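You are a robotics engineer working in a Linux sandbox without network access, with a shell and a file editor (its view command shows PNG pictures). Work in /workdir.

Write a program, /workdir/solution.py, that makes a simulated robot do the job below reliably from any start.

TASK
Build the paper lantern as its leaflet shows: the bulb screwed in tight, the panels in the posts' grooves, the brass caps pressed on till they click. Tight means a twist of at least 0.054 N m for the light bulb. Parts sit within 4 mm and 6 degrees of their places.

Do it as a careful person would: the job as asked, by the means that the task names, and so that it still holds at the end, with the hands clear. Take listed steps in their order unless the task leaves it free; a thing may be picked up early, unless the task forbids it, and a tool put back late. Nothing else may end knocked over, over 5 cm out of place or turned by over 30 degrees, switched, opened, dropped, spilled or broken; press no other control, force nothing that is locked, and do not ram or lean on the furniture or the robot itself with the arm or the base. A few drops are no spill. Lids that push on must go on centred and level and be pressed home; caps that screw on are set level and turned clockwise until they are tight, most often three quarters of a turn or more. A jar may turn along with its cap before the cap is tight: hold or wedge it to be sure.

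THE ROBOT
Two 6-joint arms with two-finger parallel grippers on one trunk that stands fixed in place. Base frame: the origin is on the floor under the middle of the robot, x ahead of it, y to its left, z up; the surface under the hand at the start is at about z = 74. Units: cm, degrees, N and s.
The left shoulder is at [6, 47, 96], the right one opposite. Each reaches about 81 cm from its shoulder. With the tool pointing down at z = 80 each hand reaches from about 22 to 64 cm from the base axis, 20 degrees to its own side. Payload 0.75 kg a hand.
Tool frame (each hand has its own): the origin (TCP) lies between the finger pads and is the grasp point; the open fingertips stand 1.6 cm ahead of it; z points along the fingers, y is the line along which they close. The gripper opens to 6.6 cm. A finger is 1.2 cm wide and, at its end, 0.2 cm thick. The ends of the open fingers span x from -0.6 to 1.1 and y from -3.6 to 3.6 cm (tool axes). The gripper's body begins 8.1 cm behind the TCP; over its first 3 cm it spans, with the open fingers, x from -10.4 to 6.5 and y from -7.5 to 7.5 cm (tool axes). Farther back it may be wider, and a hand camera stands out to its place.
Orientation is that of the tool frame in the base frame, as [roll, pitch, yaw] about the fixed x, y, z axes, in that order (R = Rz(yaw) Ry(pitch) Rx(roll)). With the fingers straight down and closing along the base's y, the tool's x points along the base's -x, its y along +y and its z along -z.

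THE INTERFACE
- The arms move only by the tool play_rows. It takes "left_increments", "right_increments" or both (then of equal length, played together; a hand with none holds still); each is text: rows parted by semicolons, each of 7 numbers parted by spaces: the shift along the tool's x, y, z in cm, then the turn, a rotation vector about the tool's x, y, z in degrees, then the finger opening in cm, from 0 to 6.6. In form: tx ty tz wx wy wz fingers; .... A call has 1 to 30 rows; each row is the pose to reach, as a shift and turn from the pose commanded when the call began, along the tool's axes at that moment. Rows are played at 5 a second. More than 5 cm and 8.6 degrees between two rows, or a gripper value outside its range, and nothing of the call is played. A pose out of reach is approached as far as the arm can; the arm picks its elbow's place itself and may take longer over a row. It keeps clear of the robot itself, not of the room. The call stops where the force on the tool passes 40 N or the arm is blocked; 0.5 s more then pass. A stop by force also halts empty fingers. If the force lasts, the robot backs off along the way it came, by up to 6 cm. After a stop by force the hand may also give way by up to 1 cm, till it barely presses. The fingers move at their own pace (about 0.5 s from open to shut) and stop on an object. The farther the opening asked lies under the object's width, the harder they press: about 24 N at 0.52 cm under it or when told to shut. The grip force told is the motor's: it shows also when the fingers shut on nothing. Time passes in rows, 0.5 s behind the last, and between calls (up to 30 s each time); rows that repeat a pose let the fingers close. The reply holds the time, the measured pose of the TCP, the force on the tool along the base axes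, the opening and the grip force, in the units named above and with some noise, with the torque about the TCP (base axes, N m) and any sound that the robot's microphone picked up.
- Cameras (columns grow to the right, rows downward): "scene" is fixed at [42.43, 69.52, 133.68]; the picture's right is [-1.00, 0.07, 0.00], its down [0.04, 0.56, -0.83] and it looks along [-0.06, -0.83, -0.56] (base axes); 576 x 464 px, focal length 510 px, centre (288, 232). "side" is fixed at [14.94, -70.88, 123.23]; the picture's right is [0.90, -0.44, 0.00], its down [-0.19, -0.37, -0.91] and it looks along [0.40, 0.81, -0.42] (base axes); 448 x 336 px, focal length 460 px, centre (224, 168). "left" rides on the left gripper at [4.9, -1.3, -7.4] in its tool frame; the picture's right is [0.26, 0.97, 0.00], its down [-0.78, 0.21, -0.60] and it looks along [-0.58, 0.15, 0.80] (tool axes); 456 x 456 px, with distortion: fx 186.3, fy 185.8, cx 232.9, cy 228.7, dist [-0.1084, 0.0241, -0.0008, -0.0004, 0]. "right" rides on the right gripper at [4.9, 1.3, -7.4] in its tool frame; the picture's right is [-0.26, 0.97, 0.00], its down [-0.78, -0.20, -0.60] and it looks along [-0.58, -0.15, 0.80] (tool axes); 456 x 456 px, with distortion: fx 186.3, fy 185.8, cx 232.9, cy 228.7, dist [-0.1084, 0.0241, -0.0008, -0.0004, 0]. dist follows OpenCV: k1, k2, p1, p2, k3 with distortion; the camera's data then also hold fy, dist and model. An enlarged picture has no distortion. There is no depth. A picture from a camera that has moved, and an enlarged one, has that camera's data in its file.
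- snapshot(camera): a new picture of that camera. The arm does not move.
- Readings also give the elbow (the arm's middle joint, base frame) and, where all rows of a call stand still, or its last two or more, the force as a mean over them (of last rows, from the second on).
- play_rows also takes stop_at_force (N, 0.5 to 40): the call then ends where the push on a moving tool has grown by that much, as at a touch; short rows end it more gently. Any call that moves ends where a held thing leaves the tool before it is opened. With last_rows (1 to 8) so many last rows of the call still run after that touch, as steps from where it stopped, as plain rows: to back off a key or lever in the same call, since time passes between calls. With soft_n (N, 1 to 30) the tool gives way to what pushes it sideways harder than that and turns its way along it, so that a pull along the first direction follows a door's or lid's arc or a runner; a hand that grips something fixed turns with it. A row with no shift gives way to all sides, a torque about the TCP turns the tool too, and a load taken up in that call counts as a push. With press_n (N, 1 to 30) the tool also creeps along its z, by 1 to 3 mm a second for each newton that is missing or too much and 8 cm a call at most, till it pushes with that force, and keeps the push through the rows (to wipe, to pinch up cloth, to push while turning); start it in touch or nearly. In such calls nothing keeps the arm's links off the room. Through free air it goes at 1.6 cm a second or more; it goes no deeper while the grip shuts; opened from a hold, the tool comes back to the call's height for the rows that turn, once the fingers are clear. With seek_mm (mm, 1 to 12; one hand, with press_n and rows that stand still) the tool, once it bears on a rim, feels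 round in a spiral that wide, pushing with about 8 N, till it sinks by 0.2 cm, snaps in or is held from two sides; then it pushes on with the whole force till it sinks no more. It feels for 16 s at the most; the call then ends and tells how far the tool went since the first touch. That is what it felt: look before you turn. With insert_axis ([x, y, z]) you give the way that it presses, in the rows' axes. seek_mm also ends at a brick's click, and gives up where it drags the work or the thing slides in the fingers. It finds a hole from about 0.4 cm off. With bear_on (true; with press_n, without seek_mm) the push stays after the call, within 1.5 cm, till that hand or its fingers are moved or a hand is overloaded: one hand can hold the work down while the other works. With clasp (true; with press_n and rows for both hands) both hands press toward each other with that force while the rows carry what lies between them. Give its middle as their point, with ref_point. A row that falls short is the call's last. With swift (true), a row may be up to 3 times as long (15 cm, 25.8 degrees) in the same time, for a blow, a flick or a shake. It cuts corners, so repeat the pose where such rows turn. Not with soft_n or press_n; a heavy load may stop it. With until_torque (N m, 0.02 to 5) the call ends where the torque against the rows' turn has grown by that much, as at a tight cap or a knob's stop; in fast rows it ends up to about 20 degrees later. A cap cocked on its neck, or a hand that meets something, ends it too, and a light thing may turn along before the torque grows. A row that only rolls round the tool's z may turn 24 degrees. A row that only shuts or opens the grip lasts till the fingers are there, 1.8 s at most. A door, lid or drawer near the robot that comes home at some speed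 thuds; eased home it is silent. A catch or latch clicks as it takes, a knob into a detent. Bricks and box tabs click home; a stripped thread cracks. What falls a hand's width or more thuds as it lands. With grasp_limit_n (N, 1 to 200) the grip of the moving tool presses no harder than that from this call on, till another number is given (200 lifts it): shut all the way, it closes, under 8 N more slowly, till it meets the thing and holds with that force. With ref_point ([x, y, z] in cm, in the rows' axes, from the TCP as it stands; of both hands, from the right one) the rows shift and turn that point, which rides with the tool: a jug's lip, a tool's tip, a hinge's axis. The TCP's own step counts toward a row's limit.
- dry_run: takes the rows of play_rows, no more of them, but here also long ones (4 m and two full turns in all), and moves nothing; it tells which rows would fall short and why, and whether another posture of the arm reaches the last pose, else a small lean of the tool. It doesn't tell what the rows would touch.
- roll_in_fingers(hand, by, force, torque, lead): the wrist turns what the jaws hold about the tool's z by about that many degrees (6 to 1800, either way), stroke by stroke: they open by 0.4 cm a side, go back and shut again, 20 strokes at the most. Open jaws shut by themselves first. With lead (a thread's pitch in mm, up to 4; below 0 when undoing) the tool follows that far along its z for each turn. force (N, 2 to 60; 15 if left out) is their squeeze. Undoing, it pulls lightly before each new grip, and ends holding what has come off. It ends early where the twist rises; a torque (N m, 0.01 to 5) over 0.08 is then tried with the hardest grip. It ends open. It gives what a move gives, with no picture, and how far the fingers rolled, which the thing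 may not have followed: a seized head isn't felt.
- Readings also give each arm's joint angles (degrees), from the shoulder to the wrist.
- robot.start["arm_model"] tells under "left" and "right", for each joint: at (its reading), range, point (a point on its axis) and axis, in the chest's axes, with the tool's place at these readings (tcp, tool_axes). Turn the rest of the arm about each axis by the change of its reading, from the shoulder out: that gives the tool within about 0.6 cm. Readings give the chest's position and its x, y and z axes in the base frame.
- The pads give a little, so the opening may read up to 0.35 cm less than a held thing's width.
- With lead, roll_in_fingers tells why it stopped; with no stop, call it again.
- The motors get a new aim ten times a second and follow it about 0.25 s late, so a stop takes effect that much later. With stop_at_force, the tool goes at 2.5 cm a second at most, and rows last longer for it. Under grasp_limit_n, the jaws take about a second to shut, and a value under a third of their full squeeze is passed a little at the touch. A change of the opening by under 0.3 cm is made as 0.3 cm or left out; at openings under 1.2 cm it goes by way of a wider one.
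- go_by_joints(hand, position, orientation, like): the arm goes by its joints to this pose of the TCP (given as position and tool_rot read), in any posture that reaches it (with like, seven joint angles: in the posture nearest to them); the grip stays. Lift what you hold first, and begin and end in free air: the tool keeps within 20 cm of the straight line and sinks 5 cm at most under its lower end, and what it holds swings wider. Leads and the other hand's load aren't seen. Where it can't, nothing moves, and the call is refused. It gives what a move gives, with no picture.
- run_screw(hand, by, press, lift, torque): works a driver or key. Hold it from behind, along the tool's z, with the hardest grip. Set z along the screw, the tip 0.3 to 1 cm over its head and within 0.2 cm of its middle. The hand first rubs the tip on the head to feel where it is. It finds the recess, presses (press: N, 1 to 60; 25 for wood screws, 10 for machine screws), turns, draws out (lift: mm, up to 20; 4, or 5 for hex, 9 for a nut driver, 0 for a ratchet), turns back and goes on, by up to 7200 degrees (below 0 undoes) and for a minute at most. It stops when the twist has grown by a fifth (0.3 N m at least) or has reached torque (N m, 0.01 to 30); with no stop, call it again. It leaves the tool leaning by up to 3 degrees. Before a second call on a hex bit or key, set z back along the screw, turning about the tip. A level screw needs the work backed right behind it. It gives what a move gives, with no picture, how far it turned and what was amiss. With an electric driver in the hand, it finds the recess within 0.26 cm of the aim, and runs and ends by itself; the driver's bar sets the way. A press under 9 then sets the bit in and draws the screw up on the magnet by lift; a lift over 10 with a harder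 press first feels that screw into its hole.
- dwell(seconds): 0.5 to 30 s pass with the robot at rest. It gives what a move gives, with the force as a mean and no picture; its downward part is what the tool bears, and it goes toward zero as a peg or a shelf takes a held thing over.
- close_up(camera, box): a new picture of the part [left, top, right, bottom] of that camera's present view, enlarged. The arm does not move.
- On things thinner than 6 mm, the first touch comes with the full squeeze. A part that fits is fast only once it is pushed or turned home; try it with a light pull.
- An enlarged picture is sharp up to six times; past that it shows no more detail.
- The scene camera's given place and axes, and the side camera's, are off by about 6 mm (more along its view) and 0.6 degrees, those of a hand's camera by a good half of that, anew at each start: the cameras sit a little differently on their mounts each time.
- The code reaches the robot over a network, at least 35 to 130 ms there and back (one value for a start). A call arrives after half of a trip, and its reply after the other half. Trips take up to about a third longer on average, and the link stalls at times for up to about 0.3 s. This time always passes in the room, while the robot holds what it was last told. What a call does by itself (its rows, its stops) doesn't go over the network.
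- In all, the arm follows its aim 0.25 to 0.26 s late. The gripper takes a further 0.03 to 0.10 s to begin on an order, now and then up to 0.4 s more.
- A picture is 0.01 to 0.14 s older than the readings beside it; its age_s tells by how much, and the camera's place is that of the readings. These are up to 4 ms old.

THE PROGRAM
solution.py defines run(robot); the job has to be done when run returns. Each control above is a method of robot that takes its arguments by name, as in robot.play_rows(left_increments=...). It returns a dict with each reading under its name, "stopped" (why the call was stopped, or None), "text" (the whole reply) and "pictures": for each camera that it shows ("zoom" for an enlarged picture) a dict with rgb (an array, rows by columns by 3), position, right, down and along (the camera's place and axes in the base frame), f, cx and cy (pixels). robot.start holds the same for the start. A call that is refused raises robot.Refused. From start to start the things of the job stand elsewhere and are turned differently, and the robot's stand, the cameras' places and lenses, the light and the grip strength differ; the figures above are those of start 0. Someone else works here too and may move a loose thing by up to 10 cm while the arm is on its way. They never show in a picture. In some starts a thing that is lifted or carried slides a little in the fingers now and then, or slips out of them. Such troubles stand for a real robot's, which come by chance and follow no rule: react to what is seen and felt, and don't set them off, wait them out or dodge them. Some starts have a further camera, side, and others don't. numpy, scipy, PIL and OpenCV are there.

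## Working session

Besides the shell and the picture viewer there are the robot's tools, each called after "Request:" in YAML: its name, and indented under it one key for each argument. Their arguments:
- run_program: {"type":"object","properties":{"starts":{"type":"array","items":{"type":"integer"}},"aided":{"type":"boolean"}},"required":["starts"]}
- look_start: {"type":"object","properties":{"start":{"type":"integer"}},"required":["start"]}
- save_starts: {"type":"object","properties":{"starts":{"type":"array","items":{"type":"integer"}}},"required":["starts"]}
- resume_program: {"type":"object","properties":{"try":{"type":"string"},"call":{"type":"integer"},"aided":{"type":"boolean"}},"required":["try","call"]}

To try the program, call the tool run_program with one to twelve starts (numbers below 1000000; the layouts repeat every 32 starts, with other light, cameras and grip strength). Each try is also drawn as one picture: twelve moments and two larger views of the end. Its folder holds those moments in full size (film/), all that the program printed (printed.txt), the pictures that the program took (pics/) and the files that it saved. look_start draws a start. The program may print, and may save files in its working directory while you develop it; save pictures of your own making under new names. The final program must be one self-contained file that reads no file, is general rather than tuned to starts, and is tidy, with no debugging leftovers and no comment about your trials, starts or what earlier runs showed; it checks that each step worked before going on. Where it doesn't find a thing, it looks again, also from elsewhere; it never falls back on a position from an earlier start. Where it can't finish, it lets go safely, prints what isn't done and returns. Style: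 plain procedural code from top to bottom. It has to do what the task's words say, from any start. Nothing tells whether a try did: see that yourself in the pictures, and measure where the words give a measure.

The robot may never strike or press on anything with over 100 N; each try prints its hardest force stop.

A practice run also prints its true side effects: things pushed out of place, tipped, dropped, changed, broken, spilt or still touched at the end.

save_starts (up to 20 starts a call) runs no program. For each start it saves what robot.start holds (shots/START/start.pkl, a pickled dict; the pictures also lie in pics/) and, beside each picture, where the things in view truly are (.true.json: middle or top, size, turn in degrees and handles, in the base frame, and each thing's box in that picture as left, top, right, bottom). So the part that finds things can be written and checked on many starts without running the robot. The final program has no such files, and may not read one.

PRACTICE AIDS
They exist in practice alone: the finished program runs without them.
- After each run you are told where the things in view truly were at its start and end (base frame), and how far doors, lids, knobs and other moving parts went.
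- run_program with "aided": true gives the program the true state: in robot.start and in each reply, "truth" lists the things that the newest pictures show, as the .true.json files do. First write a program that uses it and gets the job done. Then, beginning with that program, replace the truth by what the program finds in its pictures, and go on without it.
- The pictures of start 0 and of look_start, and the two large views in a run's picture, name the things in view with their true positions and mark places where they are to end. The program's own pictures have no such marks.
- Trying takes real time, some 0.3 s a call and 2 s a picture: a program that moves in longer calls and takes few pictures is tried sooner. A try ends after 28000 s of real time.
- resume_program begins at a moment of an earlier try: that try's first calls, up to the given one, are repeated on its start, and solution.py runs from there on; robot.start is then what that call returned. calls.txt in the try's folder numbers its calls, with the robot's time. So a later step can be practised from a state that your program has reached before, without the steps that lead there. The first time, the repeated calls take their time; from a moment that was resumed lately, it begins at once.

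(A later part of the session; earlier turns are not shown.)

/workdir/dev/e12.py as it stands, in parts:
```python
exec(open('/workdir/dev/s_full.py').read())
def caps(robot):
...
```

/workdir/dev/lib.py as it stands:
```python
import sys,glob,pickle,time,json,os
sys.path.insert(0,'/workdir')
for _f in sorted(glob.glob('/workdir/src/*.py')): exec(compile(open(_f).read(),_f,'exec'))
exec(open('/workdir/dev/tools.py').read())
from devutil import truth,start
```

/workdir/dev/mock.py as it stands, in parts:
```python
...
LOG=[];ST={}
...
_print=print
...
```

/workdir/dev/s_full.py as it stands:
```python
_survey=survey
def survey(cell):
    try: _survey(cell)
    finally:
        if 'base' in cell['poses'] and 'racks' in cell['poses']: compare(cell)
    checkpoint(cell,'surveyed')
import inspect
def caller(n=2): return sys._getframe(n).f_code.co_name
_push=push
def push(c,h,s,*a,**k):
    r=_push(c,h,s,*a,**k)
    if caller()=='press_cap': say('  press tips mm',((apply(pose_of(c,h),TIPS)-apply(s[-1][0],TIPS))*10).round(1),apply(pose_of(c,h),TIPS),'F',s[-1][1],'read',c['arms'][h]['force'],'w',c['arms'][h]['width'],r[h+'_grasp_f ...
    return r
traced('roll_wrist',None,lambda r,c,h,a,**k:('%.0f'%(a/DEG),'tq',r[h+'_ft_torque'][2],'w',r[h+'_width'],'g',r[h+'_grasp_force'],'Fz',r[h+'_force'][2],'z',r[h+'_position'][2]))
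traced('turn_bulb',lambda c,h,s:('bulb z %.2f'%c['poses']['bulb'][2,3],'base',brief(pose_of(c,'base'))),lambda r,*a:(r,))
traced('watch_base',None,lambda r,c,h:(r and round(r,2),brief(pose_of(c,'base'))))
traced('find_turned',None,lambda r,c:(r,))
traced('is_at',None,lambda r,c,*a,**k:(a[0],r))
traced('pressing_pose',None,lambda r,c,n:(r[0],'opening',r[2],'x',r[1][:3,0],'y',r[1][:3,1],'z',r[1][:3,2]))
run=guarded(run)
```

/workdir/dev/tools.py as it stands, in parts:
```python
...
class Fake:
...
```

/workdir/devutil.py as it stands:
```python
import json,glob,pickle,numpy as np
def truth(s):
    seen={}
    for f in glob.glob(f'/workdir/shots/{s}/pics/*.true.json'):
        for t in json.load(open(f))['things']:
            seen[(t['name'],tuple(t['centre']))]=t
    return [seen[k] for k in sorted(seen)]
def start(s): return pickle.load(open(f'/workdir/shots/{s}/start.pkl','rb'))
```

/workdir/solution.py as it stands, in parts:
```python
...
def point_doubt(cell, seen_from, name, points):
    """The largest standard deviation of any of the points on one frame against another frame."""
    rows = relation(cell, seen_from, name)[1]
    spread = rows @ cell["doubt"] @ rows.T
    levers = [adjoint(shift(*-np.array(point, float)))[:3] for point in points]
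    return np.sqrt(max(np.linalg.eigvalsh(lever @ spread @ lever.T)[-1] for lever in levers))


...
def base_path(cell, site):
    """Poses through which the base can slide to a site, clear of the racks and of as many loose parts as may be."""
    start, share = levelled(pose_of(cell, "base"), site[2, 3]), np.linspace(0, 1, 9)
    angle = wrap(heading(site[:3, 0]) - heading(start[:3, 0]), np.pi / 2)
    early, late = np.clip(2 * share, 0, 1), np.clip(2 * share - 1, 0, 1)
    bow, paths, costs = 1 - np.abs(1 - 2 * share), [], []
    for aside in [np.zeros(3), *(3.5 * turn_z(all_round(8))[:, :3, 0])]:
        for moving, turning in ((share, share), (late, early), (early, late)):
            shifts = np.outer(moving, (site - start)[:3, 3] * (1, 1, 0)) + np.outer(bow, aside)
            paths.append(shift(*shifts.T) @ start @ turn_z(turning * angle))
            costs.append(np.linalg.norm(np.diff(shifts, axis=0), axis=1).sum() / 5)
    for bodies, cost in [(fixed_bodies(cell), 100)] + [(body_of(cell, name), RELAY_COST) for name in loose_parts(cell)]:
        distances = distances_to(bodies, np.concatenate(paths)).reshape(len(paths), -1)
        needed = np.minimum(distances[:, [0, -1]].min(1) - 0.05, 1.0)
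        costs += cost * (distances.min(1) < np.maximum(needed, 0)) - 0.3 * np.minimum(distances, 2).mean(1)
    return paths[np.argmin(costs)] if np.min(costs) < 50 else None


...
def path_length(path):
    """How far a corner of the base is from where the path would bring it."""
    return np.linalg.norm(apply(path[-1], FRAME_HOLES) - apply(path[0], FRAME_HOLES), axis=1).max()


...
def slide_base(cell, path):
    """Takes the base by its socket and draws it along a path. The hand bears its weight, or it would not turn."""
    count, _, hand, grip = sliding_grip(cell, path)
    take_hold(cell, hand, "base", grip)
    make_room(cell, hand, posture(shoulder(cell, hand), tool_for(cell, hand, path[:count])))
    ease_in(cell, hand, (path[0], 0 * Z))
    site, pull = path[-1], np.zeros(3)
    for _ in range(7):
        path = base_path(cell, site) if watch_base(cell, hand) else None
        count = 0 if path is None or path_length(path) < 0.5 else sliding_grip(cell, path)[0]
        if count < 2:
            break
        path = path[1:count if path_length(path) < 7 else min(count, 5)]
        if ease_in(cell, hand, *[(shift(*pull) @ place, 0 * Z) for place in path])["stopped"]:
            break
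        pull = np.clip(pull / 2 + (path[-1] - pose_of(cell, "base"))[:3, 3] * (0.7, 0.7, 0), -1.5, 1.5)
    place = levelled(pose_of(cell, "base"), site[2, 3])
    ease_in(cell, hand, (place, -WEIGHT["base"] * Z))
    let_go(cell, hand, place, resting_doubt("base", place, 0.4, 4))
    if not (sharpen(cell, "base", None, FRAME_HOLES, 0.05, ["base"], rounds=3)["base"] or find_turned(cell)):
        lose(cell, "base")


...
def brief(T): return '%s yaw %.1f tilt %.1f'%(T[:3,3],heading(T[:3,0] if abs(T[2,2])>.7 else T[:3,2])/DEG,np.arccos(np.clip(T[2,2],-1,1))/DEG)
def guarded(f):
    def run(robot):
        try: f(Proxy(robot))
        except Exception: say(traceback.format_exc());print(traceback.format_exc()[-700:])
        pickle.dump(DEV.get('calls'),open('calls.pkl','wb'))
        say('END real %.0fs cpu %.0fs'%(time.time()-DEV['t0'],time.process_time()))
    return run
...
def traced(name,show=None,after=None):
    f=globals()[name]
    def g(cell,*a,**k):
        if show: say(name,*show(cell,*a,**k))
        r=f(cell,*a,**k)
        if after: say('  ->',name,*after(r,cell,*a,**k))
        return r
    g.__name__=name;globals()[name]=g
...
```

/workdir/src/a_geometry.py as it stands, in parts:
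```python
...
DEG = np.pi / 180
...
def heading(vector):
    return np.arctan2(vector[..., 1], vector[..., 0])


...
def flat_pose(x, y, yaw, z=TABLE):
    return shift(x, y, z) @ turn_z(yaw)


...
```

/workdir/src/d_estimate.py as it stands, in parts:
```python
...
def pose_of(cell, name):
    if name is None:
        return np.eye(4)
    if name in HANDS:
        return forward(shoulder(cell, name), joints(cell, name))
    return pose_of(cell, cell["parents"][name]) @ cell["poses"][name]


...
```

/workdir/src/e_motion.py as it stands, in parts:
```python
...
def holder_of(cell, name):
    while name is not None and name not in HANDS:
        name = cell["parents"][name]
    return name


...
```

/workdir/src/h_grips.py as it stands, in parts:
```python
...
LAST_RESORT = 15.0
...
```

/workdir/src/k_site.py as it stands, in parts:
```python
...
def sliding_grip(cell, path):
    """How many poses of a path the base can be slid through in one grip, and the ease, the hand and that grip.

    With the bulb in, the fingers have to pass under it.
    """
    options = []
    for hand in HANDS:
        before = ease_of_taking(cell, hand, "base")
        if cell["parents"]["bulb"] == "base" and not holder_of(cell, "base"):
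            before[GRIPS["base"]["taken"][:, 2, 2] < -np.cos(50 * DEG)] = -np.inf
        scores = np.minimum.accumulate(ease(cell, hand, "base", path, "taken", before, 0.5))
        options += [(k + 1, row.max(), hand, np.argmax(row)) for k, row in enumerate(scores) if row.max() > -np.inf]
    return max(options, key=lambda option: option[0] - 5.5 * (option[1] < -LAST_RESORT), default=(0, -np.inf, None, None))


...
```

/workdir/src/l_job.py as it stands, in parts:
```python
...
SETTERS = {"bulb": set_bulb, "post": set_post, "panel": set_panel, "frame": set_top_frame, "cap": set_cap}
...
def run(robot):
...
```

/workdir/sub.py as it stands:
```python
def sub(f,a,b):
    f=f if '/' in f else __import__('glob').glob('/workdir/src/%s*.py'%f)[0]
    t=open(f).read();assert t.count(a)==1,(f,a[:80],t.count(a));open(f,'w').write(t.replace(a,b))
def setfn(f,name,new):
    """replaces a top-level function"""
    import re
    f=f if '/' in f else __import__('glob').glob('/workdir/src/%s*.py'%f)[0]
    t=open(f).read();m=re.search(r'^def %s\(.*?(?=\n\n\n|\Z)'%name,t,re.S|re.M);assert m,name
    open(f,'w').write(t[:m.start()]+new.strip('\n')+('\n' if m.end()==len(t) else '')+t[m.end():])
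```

```bash
cd /workdir; cat > /tmp/ed19.py <<'EOF'
from sub import *
sub('k_','''        options += [(k + 1, row.max(), hand, np.argmax(row)) for k, row in enumerate(scores) if row.max() > -np.inf]
    return max(options, key=lambda option: option[0] - 5.5 * (option[1] < -LAST_RESORT), default=(0, -np.inf, None, None))
''','''        options += [(k + 1, row.max(), hand, np.argmax(row)) for k, row in enumerate(scores) if k and row.max() > -np.inf]
    return max(options, key=lambda option: option[0] + option[1] / 3, default=(0, -np.inf, None, None))
''')
EOF
PYTHONPATH=/workdir python3 /tmp/ed19.py; cat mockall; cat mockshow; git log --oneline 2>/dev/null | head -3; (time TURN=1 timeout 550 ./mockall 0 12) > /tmp/mock0.txt 2>&1; ./mockshow /tmp/mock0.txt | cut -c1-600
```

```text
#!/bin/bash
# mockall a b c ... : runs the mock on two cores
cd /workdir; printf '%s\n' "$@" | V=1 OMP_NUM_THREADS=1 xargs -P2 -n1 python3 dev/mock.py 2>&1 | sed -E 's/(!! Trouble: [^.]*\. )\1+/\1x /g' | sort -n
#!/bin/bash
sed -E 's/[LR]:(post|panel|cap|frame|bulb) ?[0-9]?\([-0-9,]*\)>\([-0-9,]*\) //g' "$@" | cut -c1-${W:-480} | head -20
0 t45 len1015 SITE (45.5,6.5|0) -20.2 t19 R:base(30,79)>[49,0](30,75) L:base(15,-75)>[49,0](15,-75) R:base(57,75)>[49,0](57,75) R:base(30,75)>[49,0](30,75) R:cap 4(-30,17)>[35,-11](-30,150) stroke -10 !! Trouble: there is no room to turn the bulb. stroke -10 !! Trouble: there is no room to turn the bulb. stroke -10 !! Trouble: there is no room to turn the bulb. stroke -10 !! Trouble: there is no room to turn the bulb. stroke -10 !! Trouble: there is no room to turn the bulb. 
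12 t252 len3772 SITE (40.5,-4.5|0) -33.6 t111 R:cap 4(-40,114)>[26,-8](50,150) R:cap 2(0,36)>[42,-22](0,-43) R:base(30,45)>[41,-4](30,75) stroke 180 R:cap 1(0,-67)>[56,-15](0,61) R:cap 2(0,-85)>[54,-28](0,9) !! The lantern is built.

real	4m13.027s
user	4m44.984s
sys	0m12.615s
```

```bash
cd /workdir; cat src/e_motion.py; cat dev/harness.py | head -120
```

```text
# ---------------------------------------------------------------- keeping clear of things

FAR = 6.0
GROUND = [(np.eye(4), np.array([((20, -120, 60), (120, 120, TABLE - 0.01))])),
          (np.eye(4), np.array([((-30, -70, 70), (18.5, 70, 84))]))]


def box_list(bodies):
    """The poses of the middles of all the bodies' boxes, and their half sizes."""
    return (np.concatenate([pose[..., None, :, :] @ shift(*boxes.mean(1).T) for pose, boxes in bodies], -3),
            np.concatenate([(boxes[:, 1] - boxes[:, 0]) / 2 for _, boxes in bodies]))


def gaps(moving, fixed, far=FAR):
    """For each of the moving bodies' stacked poses, their distance from the fixed boxes (by separating axes)."""
    (a, half_a), (b, half_b) = box_list(moving), fixed
    local = ((a[:, :, None, None, :3, 3] - b[:, None, :3, 3]) @ b[:, :3, :3])[..., 0, :]
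    rough = np.linalg.norm(np.maximum(np.abs(local) - half_b, 0), axis=-1) - np.linalg.norm(half_a, axis=1)[:, None]
    n, k, m = np.nonzero(rough < far)
    own = np.swapaxes(a[n, k, :3, :3], 1, 2) @ b[m, :3, :3]
    square = np.broadcast_to(np.eye(3), own.shape)
    axes = unit(np.concatenate([square, own, np.cross(square[:, :, None], own[:, None] + 1e-7).reshape(-1, 9, 3)], 1))
    apart = (np.abs(axes @ local[n, k, m, :, None]) - np.abs(axes) @ half_b[m, :, None]
             - np.abs(axes @ np.swapaxes(own, 1, 2)) @ half_a[k, :, None])
    result = np.full(len(a), far)
    np.minimum.at(result, n, apart.max(1)[:, 0])
    return result


def grown(bodies, margin):
    return [(pose, boxes + np.array([[-margin], [margin]])) for pose, boxes in bodies]


def holder_of(cell, name):
    while name is not None and name not in HANDS:
        name = cell["parents"][name]
    return name


def arm_at(cell, hand, q, opening=None):
    """The bodies of an arm at these joint angles, with the part that it holds."""
    arm, links = cell["arms"][hand], link_poses(shoulder(cell, hand), q)
    bodies = arm_bodies(hand, links, arm["width"] if opening is None else opening)
    return bodies + [(links[6] @ cell["poses"][name], shape_of(name)["boxes"]) for name in [arm["holds"]] if name]


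def loose_bodies(cell, without=()):
    return [(pose_of(cell, name), shape_of(name)["boxes"]) for name in parts(cell)
            if name not in without and cell["parents"][name] not in without and not holder_of(cell, name)]


def room(cell, without=(), more=()):
    """The boxes of everything but the arms."""
    return box_list(GROUND + cell["scenery"] + cell["ceiling"] + loose_bodies(cell, without) + list(more))


def other_arm(cell, hand):
    return grown(arm_at(cell, OTHER[hand], joints(cell, OTHER[hand])), 2.0)


# ---------------------------------------------------------------- finding a way

JOINT_REACH = np.array([45, 45, 35, 20, 22, 12])


def finely(way, step=1.0):
    """More postures along a way through the joints' space, so that no part of the arm goes far between two."""
    way = np.asarray(way)
    along = np.r_[0, np.cumsum(np.linalg.norm(np.diff(way, axis=0) * JOINT_REACH, axis=1) + 1e-6)]
    places = np.union1d(along, np.arange(0, along[-1], step))
    return np.stack([np.interp(places, along, joint) for joint in way.T], 1)


def straight_way(cell, hand, start, end):
    count = int(np.linalg.norm(start[:3, 3] - end[:3, 3]) / 0.7) + 3
    return posture(shoulder(cell, hand), between(start, end, np.linspace(0, 1, count)))


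def find_way(cell, hand, goal, margin, fixed):
    """Postures that lead to the goal with a margin, which may be less near tight ends. None if there are none."""
    base, rng = shoulder(cell, hand), cell["random"]
    ends = np.array([joints(cell, hand), goal])
    tools = forward(base, ends)
    tight = gaps(arm_at(cell, hand, ends), fixed)

    def clear(qs):
        from_ends = np.linalg.norm((qs[:, None] - ends) * JOINT_REACH, axis=2)
        needed = np.minimum(margin, (tight - 0.15 + 0.1 * from_ends).min(1))
        return gaps(arm_at(cell, hand, qs), fixed, margin + 0.1) >= needed

    if clear(finely(ends, 1.5)).all():
        return ends
    beside = [shift(0, 0, up) @ tools @ shift(0, 0, -back) for up in (0, 3, 7, 12, 18) for back in (0, 3, 8)][1:]
    around = (ends[0] + rng.uniform(size=(90, 1)) * (ends[1] - ends[0])
              + DEG * rng.normal((0, -18, 0, 0, 0, 0), (14, 14, 18, 20, 22, 22), (90, 6)))
    nodes = np.concatenate([posture(base, np.concatenate(beside)), around])
    nodes = np.concatenate([ends, nodes[(joint_room(nodes) > -8 * DEG) & clear(nodes)]])
    cost = np.linalg.norm((nodes[:, None] - nodes) * JOINT_REACH, axis=2) + 4
    checked = set()
    for _ in range(500):
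        before = dijkstra(cost, indices=0, return_predecessors=True)[1]
        if before[1] < 0:
            break
        route = [1]
        while route[0]:
            route.insert(0, before[route[0]])
        for a, b in zip(route, route[1:]):
            if (a, b) not in checked and not clear(finely(nodes[[a, b]], 1.5)).all():
                cost[a, b] = cost[b, a] = np.inf
                break
            checked.add((a, b))
        else:
            return nodes[route]
    return None


# ---------------------------------------------------------------- moving
# A joint trails its command: by its friction, in the direction that it last turned, and by what it
# sags. Both grow with the lever of the hand's weight. What is left over is learned on the spot as a trim.

FRICTION = DEG * np.array([[0.11, 0.03, 0.2, 0.17, 0.22, 0.12], [0, 0.016, 0.0075, 0, 0, 0]])
SAG = DEG * np.array([[0, 0.18, 0, 0, 0, 0], [0, 0.027, 0.013, 0.06, 0.03, 0]])
STIFFNESS = np.array([43, 265, 227, 10.4, 37, 10.4]) * 100
PARKED = {"left": DEG * np.array([-55, -45, 105, 0, 100, 0]), "right": DEG * np.array([55, -45, 105, 0, 100, 0])}


def torques(links, point, force):
    return np.r_[force, np.cross(point, force)] @ joint_twists(links)


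def give(cell, hand, links, force):
    """How far the joints give way when the hand exerts a force at the foot of what it holds, or at its tips."""
    held = cell["arms"][hand]["holds"]
    return torques(links, apply(links[6], cell["poses"][held][:3, 3] if held else TIPS), force) / STIFFNESS


def aim_for(cell, hand, q):
    """The command that brings an arm to a true posture."""
    arm, links = cell["arms"][hand], link_poses(shoulder(cell, hand), q)
    levers = torques(links, apply(links[6], (0, 0, -12)), Z)
    lag = arm["way"] * (FRICTION[0] + FRICTION[1] * np.abs(levers)) + SAG[0] + SAG[1] * levers
    return q - joints(cell, hand) + arm["read"] + lag + arm["trim"] + give(cell, hand, links, arm["lift"] * Z)


def play(cell, hand, aims, opening=None, **options):
    """Sends rows that command these joint angles. Gives the robot's last reply."""
    arm = cell["arms"][hand]
    if opening is not None:
        arm["opening"] = opening
    for first in range(0, len(aims), 30):
        chunk = aims[first:first + 30]
        steps = inverse(forward(SHOULDER[hand], arm["aim"])) @ forward(SHOULDER[hand], chunk)
        rows = [np.r_[to_twist(step) / (1, 1, 1, DEG, DEG, DEG), arm["opening"]] for step in steps]
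        text = "; ".join(" ".join(f"{value:.4f}" for value in row) for row in rows)
        reply = note(cell, cell["robot"].play_rows(**{hand + "_increments": text}, **options))
        arm["aim"] = chunk[-1]
        if reply["stopped"]:
            restate_aim(cell, hand)
        if arm["holds"] and arm["width"] < 0.2:
            name, arm["holds"], arm["lift"] = arm["holds"], None, 0
            lose(cell, name)
            raise RuntimeError(f"{name} is no longer in the hand")
        if reply["stopped"]:
            break
    return reply


def restate_aim(cell, hand):
    """After the robot has moved or stopped by itself, commands the pose at which the hand is."""
    arm = cell["arms"][hand]
    arm.update(trim=np.zeros(6), way=np.zeros(6), goal=joints(cell, hand))
    arm["aim"] = aim_for(cell, hand, arm["goal"])
    tool = forward(SHOULDER[hand], arm["aim"])
    angles = np.insert(arm["aim"] * JOINT_SIGN[hand] / DEG, 2, 0)
    try:
        note(cell, cell["robot"].go_by_joints(hand=hand, position=tool[:3, 3].tolist(), like=angles.tolist(),
                                              orientation=Rotation.from_matrix(tool[:3, :3]).as_euler("xyz", True).tolist()))
    except cell["robot"].Refused:
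        pass


def follow(cell, hand, way, pace=3.0, hold=0, **options):
    """Moves along a way of true postures, by about pace cm a row. Gives the robot's last reply."""
    arm = cell["arms"][hand]
    way = finely(way, 0.5)
    aims, arm["goal"] = [arm["aim"]], way[-1]
    for before, q in zip(way, way[1:]):
        arm["way"] = np.clip(arm["way"] + (q - before) / (0.05 * DEG), -1, 1)
        arm["trim"] = arm["trim"] * np.exp(-np.abs(q - before).max() / (30 * DEG))
        aims.append(aim_for(cell, hand, q))
    tools = forward(SHOULDER[hand], np.array(aims))
    steps = np.abs(np.diff(aims, axis=0)).max(1) / (2.0 * DEG)
    for k, step in enumerate(inverse(tools[:-1]) @ tools[1:]):
        twist = to_twist(step)
        steps[k] = max(steps[k], np.linalg.norm(twist[:3]), np.linalg.norm(twist[3:]) / (1.8 * DEG)) + 1e-9
    along = np.r_[0, np.cumsum(steps)]
    count = int(along[-1] / pace) + 1
    share = np.arange(1, count + 1) / count
    places = np.r_[share - 0.5 * np.sin(2 * np.pi * share) / (2 * np.pi), np.ones(hold)] * along[-1]
    return play(cell, hand, np.stack([np.interp(places, along, joint) for joint in np.array(aims).T], 1), **options)


def go_straight(cell, hand, pose, pace=1.5, **options):
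    return follow(cell, hand, straight_way(cell, hand, pose_of(cell, hand), pose), pace, **options)


def push(cell, hand, steps, pace=0.8, **options):
    """Goes on from the last goal through tool poses, each with a force that the hand exerts if it is held there."""
    qs = [posture(shoulder(cell, hand), tool) for tool, _ in steps]
    way = [q + give(cell, hand, link_poses(shoulder(cell, hand), q), force) for q, (_, force) in zip(qs, steps)]
    return follow(cell, hand, [cell["arms"][hand]["goal"]] + way, pace, **options)


def settle(cell, hand, pose, tolerance=0.2, point=(0, 0, 0), tries=4):
    """Brings a point of the tool, in free air, to where it is with the tool at this pose."""
    arm, goal = cell["arms"][hand], posture(shoulder(cell, hand), pose)
    go_straight(cell, hand, pose, 1.2)
    for _ in range(tries):
        if np.linalg.norm(apply(pose_of(cell, hand), point) - apply(pose, point)) < tolerance:
            break
        miss = goal - joints(cell, hand)
        arm["trim"] = arm["trim"] + np.clip(0.5 * miss, -0.5 * DEG, 0.5 * DEG)
        follow(cell, hand, [joints(cell, hand), goal], 1.5)


def set_fingers(cell, hand, opening, **options):
    return play(cell, hand, np.array([cell["arms"][hand]["aim"]] * 3), opening, **options)


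def travel(cell, hand, goal, pace=3.0, **options):
    """Goes to a posture round all that is known. Tells whether the hand got there."""
    for margin in (2.5, 1.6, 1.0):
        way = find_way(cell, hand, goal, margin, room(cell, more=other_arm(cell, hand)))
        if way is not None:
            return not follow(cell, hand, way, pace * min(1, margin / 2), **options)["stopped"]
    return False


def make_room(cell, hand, postures):
    """Parks the other arm if this one, on its way through these postures, would come near it."""
    way = finely(np.concatenate([[joints(cell, hand)], postures]), 4.0)
    if gaps(arm_at(cell, hand, way), box_list(other_arm(cell, hand))).min() < 3:
        travel(cell, OTHER[hand], PARKED[OTHER[hand]])
import re,traceback
DEV={'n':0,'t':0,'log':None,'views':0,'t0':time.time(),'last':None,'cell':None}
def say(*a):
    if DEV['log'] is None: DEV['log']=open('log.txt','w');os.makedirs('views',exist_ok=True)
    print('[%d %.0fs]'%(DEV['n'],DEV['t']),*[('%.2f'%x if isinstance(x,float) else x) for x in a],file=DEV['log'],flush=True)
class Proxy:
    def __init__(s,robot): s.r=robot;s.start=robot.start;s.Refused=robot.Refused
    def __getattr__(s,k):
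        def call(**kw):
            try: r=getattr(s.r,k)(**kw)
            except s.Refused as e: say('REFUSED',k,str(e)[:300]);raise
            DEV['n']+=1;DEV['t']=r.get('time_s',DEV['t']);DEV['last']=r
            if k not in('close_up','snapshot'): DEV.setdefault('calls',[]).append((DEV['n'],k,kw,{a:b for a,b in r.items() if a not in('pictures','text','truth')}))
            extra=[l for l in r['text'].splitlines() if not re.match(r'(stops so far|time_s|left_|right_|chest|left joints|right joints|left joints allow)',l) and l.strip() and 'joints allow' not in l]
            if k not in('close_up','snapshot') and (r['stopped'] or extra): say('   reply',k,(' | '.join(extra) or r['stopped'])[:300])
            return r
        return call
def bare(cell): return dict(copy_of(cell),robot=None,lenses={k:{a:b for a,b in v.items() if a in('camera','dist','focal','centre','size')} for k,v in cell['lenses'].items()})
def checkpoint(cell,label):
    pickle.dump((DEV['n'],label,bare(cell)),open('cp_%04d.pkl'%DEV['n'],'wb'));say('CHECKPOINT',label)
def restore(robot,path):
    n,label,cell=pickle.load(open(path,'rb'));DEV['n']=n;cell['robot']=robot;cell.setdefault('rested',{});note(cell,robot.start)
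    for h in HANDS:
        a=cell['arms'][h];a.setdefault('lift',0)
        if 'goal' not in a: a['goal']=joints(cell,h);a['trim']=np.zeros(6)
    return cell
_take_view=take_view
def take_view(cell,camera,points):
    v=_take_view(cell,camera,points);v['id']=DEV['n'];v['fits']=[]
    if DEV['log'] is None: say('')
    c=bare(cell);c['doubt']=c['doubt'].astype(np.float32) if 0 else c['doubt'][:6*len(c['slots']),:6*len(c['slots'])]
    pickle.dump((c,v),open('views/%04d.pkl'%v['id'],'wb'));Image.fromarray(v['rgb']).save('views/%04d.jpg'%v['id'],quality=88);return v
_match_shape=match_shape
def match_shape(view,shape,pose,spread,screens=()):
    f=_match_shape(view,shape,pose,spread,screens);DEV.setdefault('fits',[]).append((pose,f));return f
_measure=measure
def measure(cell,view,name,leeway=None,**k):
    DEV['fits']=[];q=_measure(cell,view,name,leeway,**k);F=DEV['fits'];wide=bool(q and len(F)>1 and F[1][1] and F[1][1]['quality']==q);pose,f=F[int(wide)]
    if 'id' in view:
        if f:
            say('   see',view['id'],view['camera'].split()[0],name,'q%.2f n%d s%.0f'%(f['quality'],f['count'],f['surprise']),('WIDER' if wide else '') if q else 'REJECTED',f['twist'][:3],(f['twist'][3:]/DEG).round(1))
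            view['fits'].append((pose@from_twist(f['twist']),f));Image.fromarray(draw(view,view['fits'])).save('views/%04d.jpg'%view['id'],quality=88)
        else: say('   see',view['id'],view['camera'].split()[0],name,'hidden')
    return q
def Q(q): return {k:v and round(float(v),2) for k,v in q.items()}
def brief(T): return '%s yaw %.1f tilt %.1f'%(T[:3,3],heading(T[:3,0] if abs(T[2,2])>.7 else T[:3,2])/DEG,np.arccos(np.clip(T[2,2],-1,1))/DEG)
def guarded(f):
    def run(robot):
        try: f(Proxy(robot))
        except Exception: say(traceback.format_exc());print(traceback.format_exc()[-700:])
        pickle.dump(DEV.get('calls'),open('calls.pkl','wb'))
        say('END real %.0fs cpu %.0fs'%(time.time()-DEV['t0'],time.process_time()))
    return run
import sys;sys.path.insert(0,'/workdir')
from devutil import truth as saved_truth,start as saved_start
def which_start(robot):
    for s in range(32):
        if os.path.exists(f'/workdir/shots/{s}') and np.allclose(saved_start(s)['pictures']['scene']['position'],robot.start['pictures']['scene']['position'],atol=.02): return s

def lean_of(T): return 'lean %d az %d'%(round(np.arccos(min(1,-T[2,2]))/DEG*(1 if T[2,0]<=0 else -1)),round(heading(T[:3,2])/DEG))
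def rel(cell,name,place):
    t=to_twist(inverse(place)@pose_of(cell,name));return 'mm %s deg %s'%((t[:3]*10).round(1),(t[3:]/DEG).round(1))
def photo(cell,camera,points,r=1): return take_view(cell,camera+' camera',round_about(points,r))

def traced(name,show=None,after=None):
    f=globals()[name]
    def g(cell,*a,**k):
        if show: say(name,*show(cell,*a,**k))
        r=f(cell,*a,**k)
        if after: say('  ->',name,*after(r,cell,*a,**k))
        return r
    g.__name__=name;globals()[name]=g
def held(cell,h): return cell['arms'][h]['holds']
traced('pick_up',lambda c,h,n,g,*a:(h,n,lean_of(pose_of(c,n)@GRIPS[kind_of(n)]['taken'][g]),'at',GRIPS[kind_of(n)]['held'][g][:3,3],brief(pose_of(c,n))),lambda r,c,h,*a:('width',c['arms'][h]['width']))
traced('put_down',lambda c,h,p:(h,brief(p)))
traced('let_go',lambda c,h,*a:(h,held(c,h),brief(pose_of(c,held(c,h))),lean_of(pose_of(c,h))))
traced('hover',None,lambda r,c,h,p,*a,**k:(rel(c,held(c,h),p),))
traced('ease_in',None,lambda r,c,h,*s,**k:(rel(c,held(c,h),s[-1][0]),'F',s[-1][1],'read',c['arms'][h]['force']))
traced('line_up',None,lambda r,c,h,onto,pts,*a,**k:(onto,'sd %.3f'%point_doubt(c,onto,held(c,h),pts),rel(c,held(c,h),pose_of(c,onto))))
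traced('in_grooves',None,lambda r,c,h,side:(r,[apply(inverse(pose_of(c,c['fitted']['post',k%4])),apply(pose_of(c,held(c,h)),PANEL_FEET))[:,:2].round(2).tolist() for k in (side,side+1)]))
traced('examine',None,lambda r,c,cam,n,g,spot:(cam,n,spot[:2],r,brief(pose_of(c,n)) if r else ''))
traced('choose_site',None,lambda r,c:(brief(r),'cpu %.0f'%time.process_time()))
traced('is_seated',None,lambda r,c,n,k:(n,k,r,rel(c,n,seat(c,GOALS[kind_of(n)][k][0])) if n in c['poses'] else ''))
traced('calibrate',None,lambda r,c,h,*a:(h,c['angles'][h+' offsets']/DEG,'sd',np.sqrt(np.diag(c['doubt'])[slot(c,h+' offsets')])/DEG))
traced('note_grooves',None,lambda r,c,v,n:(n,c['unread'].get(n,'read yaw %.0f'%(heading(pose_of(c,n)[:3,0])/DEG))))
traced('slide_base',lambda c,p:(brief(p[0]),'->',brief(p[-1])),lambda r,c,p:(brief(pose_of(c,'base')),))
traced('locate_racks',None,lambda r,c:(brief(pose_of(c,'racks')),))
traced('lose',lambda c,n:(n,))
traced('travel',None,None)
_persist=persist
def persist(cell,step,*a):
    say('=====',step.__name__,*[x if isinstance(x,str) else '' for x in a]);r=_persist(cell,step,*a)
    if step.__name__ in('fit_next','set_base','screw_bulb','press_cap'): checkpoint(cell,step.__name__+' '+str(len(cell['fitted'])))
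    return r
_print=print
def print(*a,**k):
    if 'file' not in k: say('!!',*a)
    _print(*a,**k)
def layout_of(cell):
    b=pose_of(cell,'base')[:2,3];r=pose_of(cell,'racks')[:2,3]
    d={s:true_parts(saved_truth(s)) for s in range(32) if os.path.exists(f'/workdir/shots/{s}')}
    s=min(d,key=lambda s:np.linalg.norm(d[s]['base'][:2,3]-b)+np.linalg.norm(d[s]['post 1'][:2,3]+(0,7.8)-r)+abs(wrap(heading(d[s]['base'][:3,0])-heading(pose_of(cell,'base')[:3,0]),np.pi/2))*10)
    return s,d[s]
def compare(cell):
    s,P=layout_of(cell);out=['layout %d'%s]
    for n in KIT:
        if n not in cell['poses']: out.append(n+' MISSING');continue
        T=pose_of(cell,n);k=kind_of(n);m=lambda T:corners_of_shape(SHAPES[k],T).mean(0)
        U=min((P[o] for o in P if kind_of(o)==k),key=lambda U:np.linalg.norm(m(U)-m(T)));ax=2 if k in LYING else 0
        e=np.linalg.norm((m(U)-m(T))[:2]);a=wrap(heading(T[:3,ax])-heading(U[:3,ax]),{'base':np.pi/2,'frame':np.pi,'panel':np.pi}.get(k,2*np.pi))/DEG
        out.append('%s %.1f/%.0f%s'%(n.replace(' ',''),e,a,'<<<' if e>1.2 or abs(a)>8 else ''))
    say('COMPARE',*out)
```

```bash
cd /workdir; cat dev/mock.py; grep -n "def sliding_grip" -A 14 src/k_site.py | tail -5 | cut -c1-160
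```

```text
# kinematic mock: ideal joints and perception; tests the planning of the whole job
exec(open('/workdir/dev/lib.py').read())
V=os.environ.get('V')
def lean_of(T): return round(np.arccos(min(1,-T[2,2]))/DEG*(1 if T[2,0]<=0 else -1)),round(heading(T[:3,2])/DEG)
LOG=[];ST={}
def restate_aim(cell,hand): cell['arms'][hand].update(trim=np.zeros(6),way=np.zeros(6),goal=joints(cell,hand),aim=joints(cell,hand))
def follow(cell,hand,way,pace=3,hold=0,opening=None,**k):
    arm=cell['arms'][hand];way=finely(way,.7)
    if opening is not None: arm['width']=arm['opening']=opening
    lim=np.minimum(way-(JOINT_RANGE[0]-DEG*np.array([10,10,8,10,8,8])),JOINT_RANGE[1]+DEG*np.array([10,3,5,10,5,8])-way)
    if lim.min()<0: LOG.append('LIMIT j%d %.0f'%(np.argmin(lim.min(0))+1,lim.min()/DEG))
    b=arm_bodies(hand,link_poses(shoulder(cell,hand),way),arm['width'])
    g=gaps(b[:-2],room(cell,more=arm_at(cell,OTHER[hand],joints(cell,OTHER[hand])))).min()
    if g<.3: LOG.append('CLOSE %.1f in %s'%(g,sys._getframe(3).f_code.co_name))
    ST['len']=ST.get('len',0)+np.linalg.norm(np.diff(way,axis=0)*JOINT_REACH,axis=1).sum()
    arm['read']=way[-1];arm['goal']=arm['aim']=way[-1];return {'stopped':None}
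def give(*a): return np.zeros(6)
def play(cell,hand,aims,opening=None,**k):
    arm=cell['arms'][hand]
    if opening is not None: arm['opening']=opening;arm['width']=opening or (3.3 if sys._getframe(2).f_code.co_name=='screw_bulb' else arm['width']-1.3 if arm['width']>2 else .4)
    return {hand+'_ft_torque':[0,0,.2],'stopped':None}
def sharpen(cell,name,against,points,tol,names,*a,**k): return dict.fromkeys(names,.8)
def point_doubt(*a): return 0
def check_places(*a): pass
def survey(cell): put_truth(cell,ST['truth'])
_pu=take_hold
def take_hold(cell,hand,name,g):
    LOG.append('%s:%s%s%s'%(hand[0].upper(),name,lean_of(pose_of(cell,name)@GRIPS[kind_of(name)]['taken'][g]),'*'*int(ease_of_taking(cell,hand,name)[g]<-15)));_pu(cell,hand,name,g)
_lg=let_go
def let_go(cell,hand,pose,c,parent=None):
    LOG[-1]+='>%s%s'%('' if parent else '[%.0f,%.0f]'%tuple(pose[:2,3]),lean_of(pose_of(cell,hand)));_lg(cell,hand,pose,c,parent)
_push=push
def push(cell,hand,s,*a,**k):
    cell['snaps']+=s[-1][1][2]<-7;return _push(cell,hand,s,*a,**k)
def cap_gap(*a): return 0
def turn_bulb(cell,hand,stroke):
    cell['poses']['bulb']=shift(0,0,BULB_TIGHT);cell['arms'][hand]['width']=5.4
    if os.environ.get('TURN'):
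        T=cell['poses']['base'];cell['poses']['base']=shift(-.5,-1.5,0)@T@turn_z(-25*DEG)
    return True
_is=is_seated
def is_seated(cell,name,k): return True
_cs=choose_site
def choose_site(cell):
    t=time.time();s=_cs(cell);LOG.append('SITE (%.1f,%.1f|%.0f) %.1f t%.0f'%(*s[:2,3],heading(s[:3,0])/DEG,sum(site_eases(cell,s,[])),time.time()-t));return s
_fs=screw_bulb
def screw_bulb(cell):
    over=shift(*apply(pose_of(cell,'bulb'),(0,0,5.7)));LOG.append('stroke %d'%(max(free_stroke(cell,h,over)[0] for h in HANDS)/DEG));_fs(cell)
_print=print
def print(*a): LOG.append('!! '+' '.join(map(str,a)))
if __name__=='__main__':
  for s in map(int,sys.argv[1:]):
    LOG.clear();ST.clear();ST['truth']=truth(s);t=time.time()
    try: run(Fake(start(s)))
    except Exception:
        import traceback;LOG.append('CRASH '+' / '.join(traceback.format_exc().splitlines()[-4:])[-300:])
    _print(s,'t%.0f len%.0f'%(time.time()-t,ST['len']),' '.join(l.replace(', ',',') for l in LOG if V or l[1]!=':' or '[' in l),flush=True)
80-        scores = np.minimum.accumulate(ease(cell, hand, "base", path, "taken", before, 0.5))
81-        options += [(k + 1, row.max(), hand, np.argmax(row)) for k, row in enumerate(scores) if k and row.max() > -np.inf]
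82-    return max(options, key=lambda option: option[0] + option[1] / 3, default=(0, -np.inf, None, None))
83-
84-
```

```bash
cd /workdir; cat > dev/t_slide.py <<'EOF'
import sys
sys.argv=sys.argv[:1]
exec(open('/workdir/dev/mock.py').read().split("if __name__")[0])
ST['truth']=truth(0)
def choose_site(cell): return flat_pose(45.5,6.5,0,pose_of(cell,'base')[2,3])
_sg=sliding_grip
def sliding_grip(cell,path):
    r=_sg(cell,path);_print('sliding',holder_of(cell,'base'),path[0][:3,3].round(1),'->',path[-1][:3,3].round(1),round(heading(path[0][:3,0])/DEG),round(heading(path[-1][:3,0])/DEG),r);return r
def screw_bulb(cell): raise SystemExit
def set_bulb(*a): raise SystemExit
SETTERS['bulb']=set_bulb
_ei=ease_in
def ease_in(cell,hand,*s,**k):
    r=_ei(cell,hand,*s,**k);_print('  ease_in',len(s),pose_of(cell,'base')[:3,3].round(1),r);return r
try: run(Fake(start(0)))
finally: _print(LOG)
EOF
OMP_NUM_THREADS=1 timeout 300 python3 dev/t_slide.py 2>&1 | cut -c1-260 | head -40; grep -n "def flat_pose" -A3 src/*.py
```

```text
sliding None [49.4  0.5 74. ] -> [45.5  6.5 74. ] 94 90 (9, np.float64(-1.228145441317149), 'right', np.int64(105))
sliding None [49.4  0.5 74. ] -> [45.5  6.5 74. ] 94 90 (9, np.float64(-1.228145441317149), 'right', np.int64(105))
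  ease_in 1 [49.4  0.5 74. ] {'stopped': None}
sliding right [49.4  0.5 74. ] -> [45.5  6.5 74. ] 94 90 (9, np.float64(-0.4459759991583574), 'right', np.int64(0))
  ease_in 4 [49.4  0.5 74. ] {'stopped': None}
sliding right [49.4  0.5 74. ] -> [45.5  6.5 74. ] 90 90 (9, np.float64(-0.4459759991583574), 'right', np.int64(0))
  ease_in 4 [49.4  0.5 74. ] {'stopped': None}
sliding right [49.4  0.5 74. ] -> [45.5  6.5 74. ] 90 90 (9, np.float64(-0.4459759991583574), 'right', np.int64(0))
  ease_in 4 [49.4  0.5 74. ] {'stopped': None}
sliding right [49.4  0.5 74. ] -> [45.5  6.5 74. ] 90 90 (9, np.float64(-0.4459759991583574), 'right', np.int64(0))
  ease_in 4 [49.4  0.5 74. ] {'stopped': None}
sliding right [49.4  0.5 74. ] -> [45.5  6.5 74. ] 90 90 (9, np.float64(-0.4459759991583574), 'right', np.int64(0))
  ease_in 4 [49.4  0.5 74. ] {'stopped': None}
sliding right [49.4  0.5 74. ] -> [45.5  6.5 74. ] 90 90 (9, np.float64(-0.4459759991583574), 'right', np.int64(0))
  ease_in 4 [49.4  0.5 74. ] {'stopped': None}
sliding right [49.4  0.5 74. ] -> [45.5  6.5 74. ] 90 90 (9, np.float64(-0.4459759991583574), 'right', np.int64(0))
  ease_in 4 [49.4  0.5 74. ] {'stopped': None}
  ease_in 1 [49.4  0.5 74. ] {'stopped': None}
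sliding None [49.4  0.5 74. ] -> [45.5  6.5 74. ] 90 90 (9, np.float64(-3.455709579399608), 'left', np.int64(60))
sliding None [49.4  0.5 74. ] -> [45.5  6.5 74. ] 90 90 (9, np.float64(-3.455709579399608), 'left', np.int64(60))
  ease_in 1 [49.4  0.5 74. ] {'stopped': None}
sliding left [49.4  0.5 74. ] -> [45.5  6.5 74. ] 90 90 (9, np.float64(-1.9208897913150094), 'left', np.int64(0))
  ease_in 4 [49.4  0.5 74. ] {'stopped': None}
sliding left [49.4  0.5 74. ] -> [45.5  6.5 74. ] 90 90 (9, np.float64(-1.9208897913150094), 'left', np.int64(0))
  ease_in 4 [49.4  0.5 74. ] {'stopped': None}
sliding left [49.4  0.5 74. ] -> [45.5  6.5 74. ] 90 90 (9, np.float64(-1.9208897913150094), 'left', np.int64(0))
  ease_in 4 [49.4  0.5 74. ] {'stopped': None}
sliding left [49.4  0.5 74. ] -> [45.5  6.5 74. ] 90 90 (9, np.float64(-1.9208897913150094), 'left', np.int64(0))
  ease_in 4 [49.4  0.5 74. ] {'stopped': None}
sliding left [49.4  0.5 74. ] -> [45.5  6.5 74. ] 90 90 (9, np.float64(-1.9208897913150094), 'left', np.int64(0))
  ease_in 4 [49.4  0.5 74. ] {'stopped': None}
sliding left [49.4  0.5 74. ] -> [45.5  6.5 74. ] 90 90 (9, np.float64(-1.9208897913150094), 'left', np.int64(0))
  ease_in 4 [49.4  0.5 74. ] {'stopped': None}
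sliding left [49.4  0.5 74. ] -> [45.5  6.5 74. ] 90 90 (9, np.float64(-1.9208897913150094), 'left', np.int64(0))
  ease_in 4 [49.4  0.5 74. ] {'stopped': None}
  ease_in 1 [49.4  0.5 74. ] {'stopped': None}
sliding None [49.4  0.5 74. ] -> [45.5  6.5 74. ] 90 90 (9, np.float64(-3.617711628119459), 'right', np.int64(107))
sliding None [49.4  0.5 74. ] -> [45.5  6.5 74. ] 90 90 (9, np.float64(-3.617711628119459), 'right', np.int64(107))
  ease_in 1 [49.4  0.5 74. ] {'stopped': None}
sliding right [49.4  0.5 74. ] -> [45.5  6.5 74. ] 90 90 (9, np.float64(-0.5258165427383678), 'right', np.int64(0))
src/a_geometry.py:113:def flat_pose(x, y, yaw, z=TABLE):
src/a_geometry.py-114-    return shift(x, y, z) @ turn_z(yaw)
src/a_geometry.py-115-
src/a_geometry.py-116-
```

```bash
cd /workdir; cat > /tmp/ed20.py <<'EOF'
from sub import *
sub('k_','''        for moving, turning in ((share, share), (late, early), (early, late)):
''','''        for moving, turning in ((share, share), (late, early), (early, late))[:3 if abs(angle) > 8 * DEG else 1]:
''')
sub('k_','''            costs.append(np.linalg.norm(np.diff(shifts, axis=0), axis=1).sum() / 5)
''','''            costs.append(np.linalg.norm(np.diff(shifts, axis=0), axis=1).sum() / 5 + 0.5 * (moving is not share))
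''')
sub('k_','''        path = path[1:count if path_length(path) < 7 else min(count, 5)]
''','''        if path_length(path) > 7:
            count = min(count, max(5, sum(path_length([path[0], place]) < 5 for place in path)))
        path = path[1:count]
''')
sub('/workdir/dev/s_full.py',"caller()=='press_cap'","caller()=='bear_on_cap'")
sub('/workdir/dev/s_full.py',"run=guarded(run)","""traced('cap_gap',None,lambda r,c,n:(n,'gap mm %.2f'%(10*r),'sd %.3f'%point_doubt(c,'frame',n,[(0,0,0)]),'snaps',c['snaps']))
traced('keep_site',lambda c,s:('site',brief(s),'base',brief(pose_of(c,'base'))))
run=guarded(run)""")
EOF
PYTHONPATH=/workdir python3 /tmp/ed20.py; OMP_NUM_THREADS=1 timeout 300 python3 dev/t_slide.py 2>&1 | cut -c1-200 | head -12; python3 build.py dev/s_full.py; wc -l solution.py; cat build.py | head -30
```

```text
sliding None [49.4  0.5 74. ] -> [45.5  6.5 74. ] 94 90 (9, np.float64(-1.228145441317149), 'right', np.int64(105))
sliding None [49.4  0.5 74. ] -> [45.5  6.5 74. ] 94 90 (9, np.float64(-1.228145441317149), 'right', np.int64(105))
  ease_in 1 [49.4  0.5 74. ] {'stopped': None}
sliding right [49.4  0.5 74. ] -> [45.5  6.5 74. ] 94 90 (9, np.float64(-0.4459759991583574), 'right', np.int64(0))
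  ease_in 5 [47.   4.2 74. ] {'stopped': None}
sliding right [47.   4.2 74. ] -> [45.5  6.5 74. ] 92 90 (9, np.float64(-0.44597599915835945), 'right', np.int64(0))
  ease_in 8 [45.5  6.5 74. ] {'stopped': None}
  ease_in 1 [45.5  6.5 74. ] {'stopped': None}
['R:base(30, 79)>[46,7](30, 75)']
2904 lines
2904 solution.py
"""build.py            -> final solution.py
build.py dev/x.py ..  -> development build with the harness and these scripts appended"""
import sys,glob
text=''.join(open(f).read() for f in sorted(glob.glob('/workdir/src/*.py')))
if len(sys.argv)>1:
    text+='\n'+''.join(open(f).read()+'\n' for f in ['/workdir/dev/tools.py','/workdir/dev/harness.py']+sys.argv[1:])
compile(text,'solution.py','exec');open('/workdir/solution.py','w').write(text);print(len(text.splitlines()),'lines')
```

```bash
cd /workdir; rm -rf /tmp/snap; mkdir -p /tmp/snap; head -12 dev/lib.py | cut -c1-200; (nohup nice -n 15 bash -c "printf '%s\n' 5 14 0 1 8 9 10 2 3 4 6 7 11 13 15 | V=1 OMP_NUM_THREADS=1 xargs -P1 -n1 python3 dev/mock.py" > /tmp/mock1.txt 2>&1 &) ; echo started
```

```text
import sys,glob,pickle,time,json,os
sys.path.insert(0,'/workdir')
for _f in sorted(glob.glob('/workdir/src/*.py')): exec(compile(open(_f).read(),_f,'exec'))
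exec(open('/workdir/dev/tools.py').read())
from devutil import truth,start
started
```

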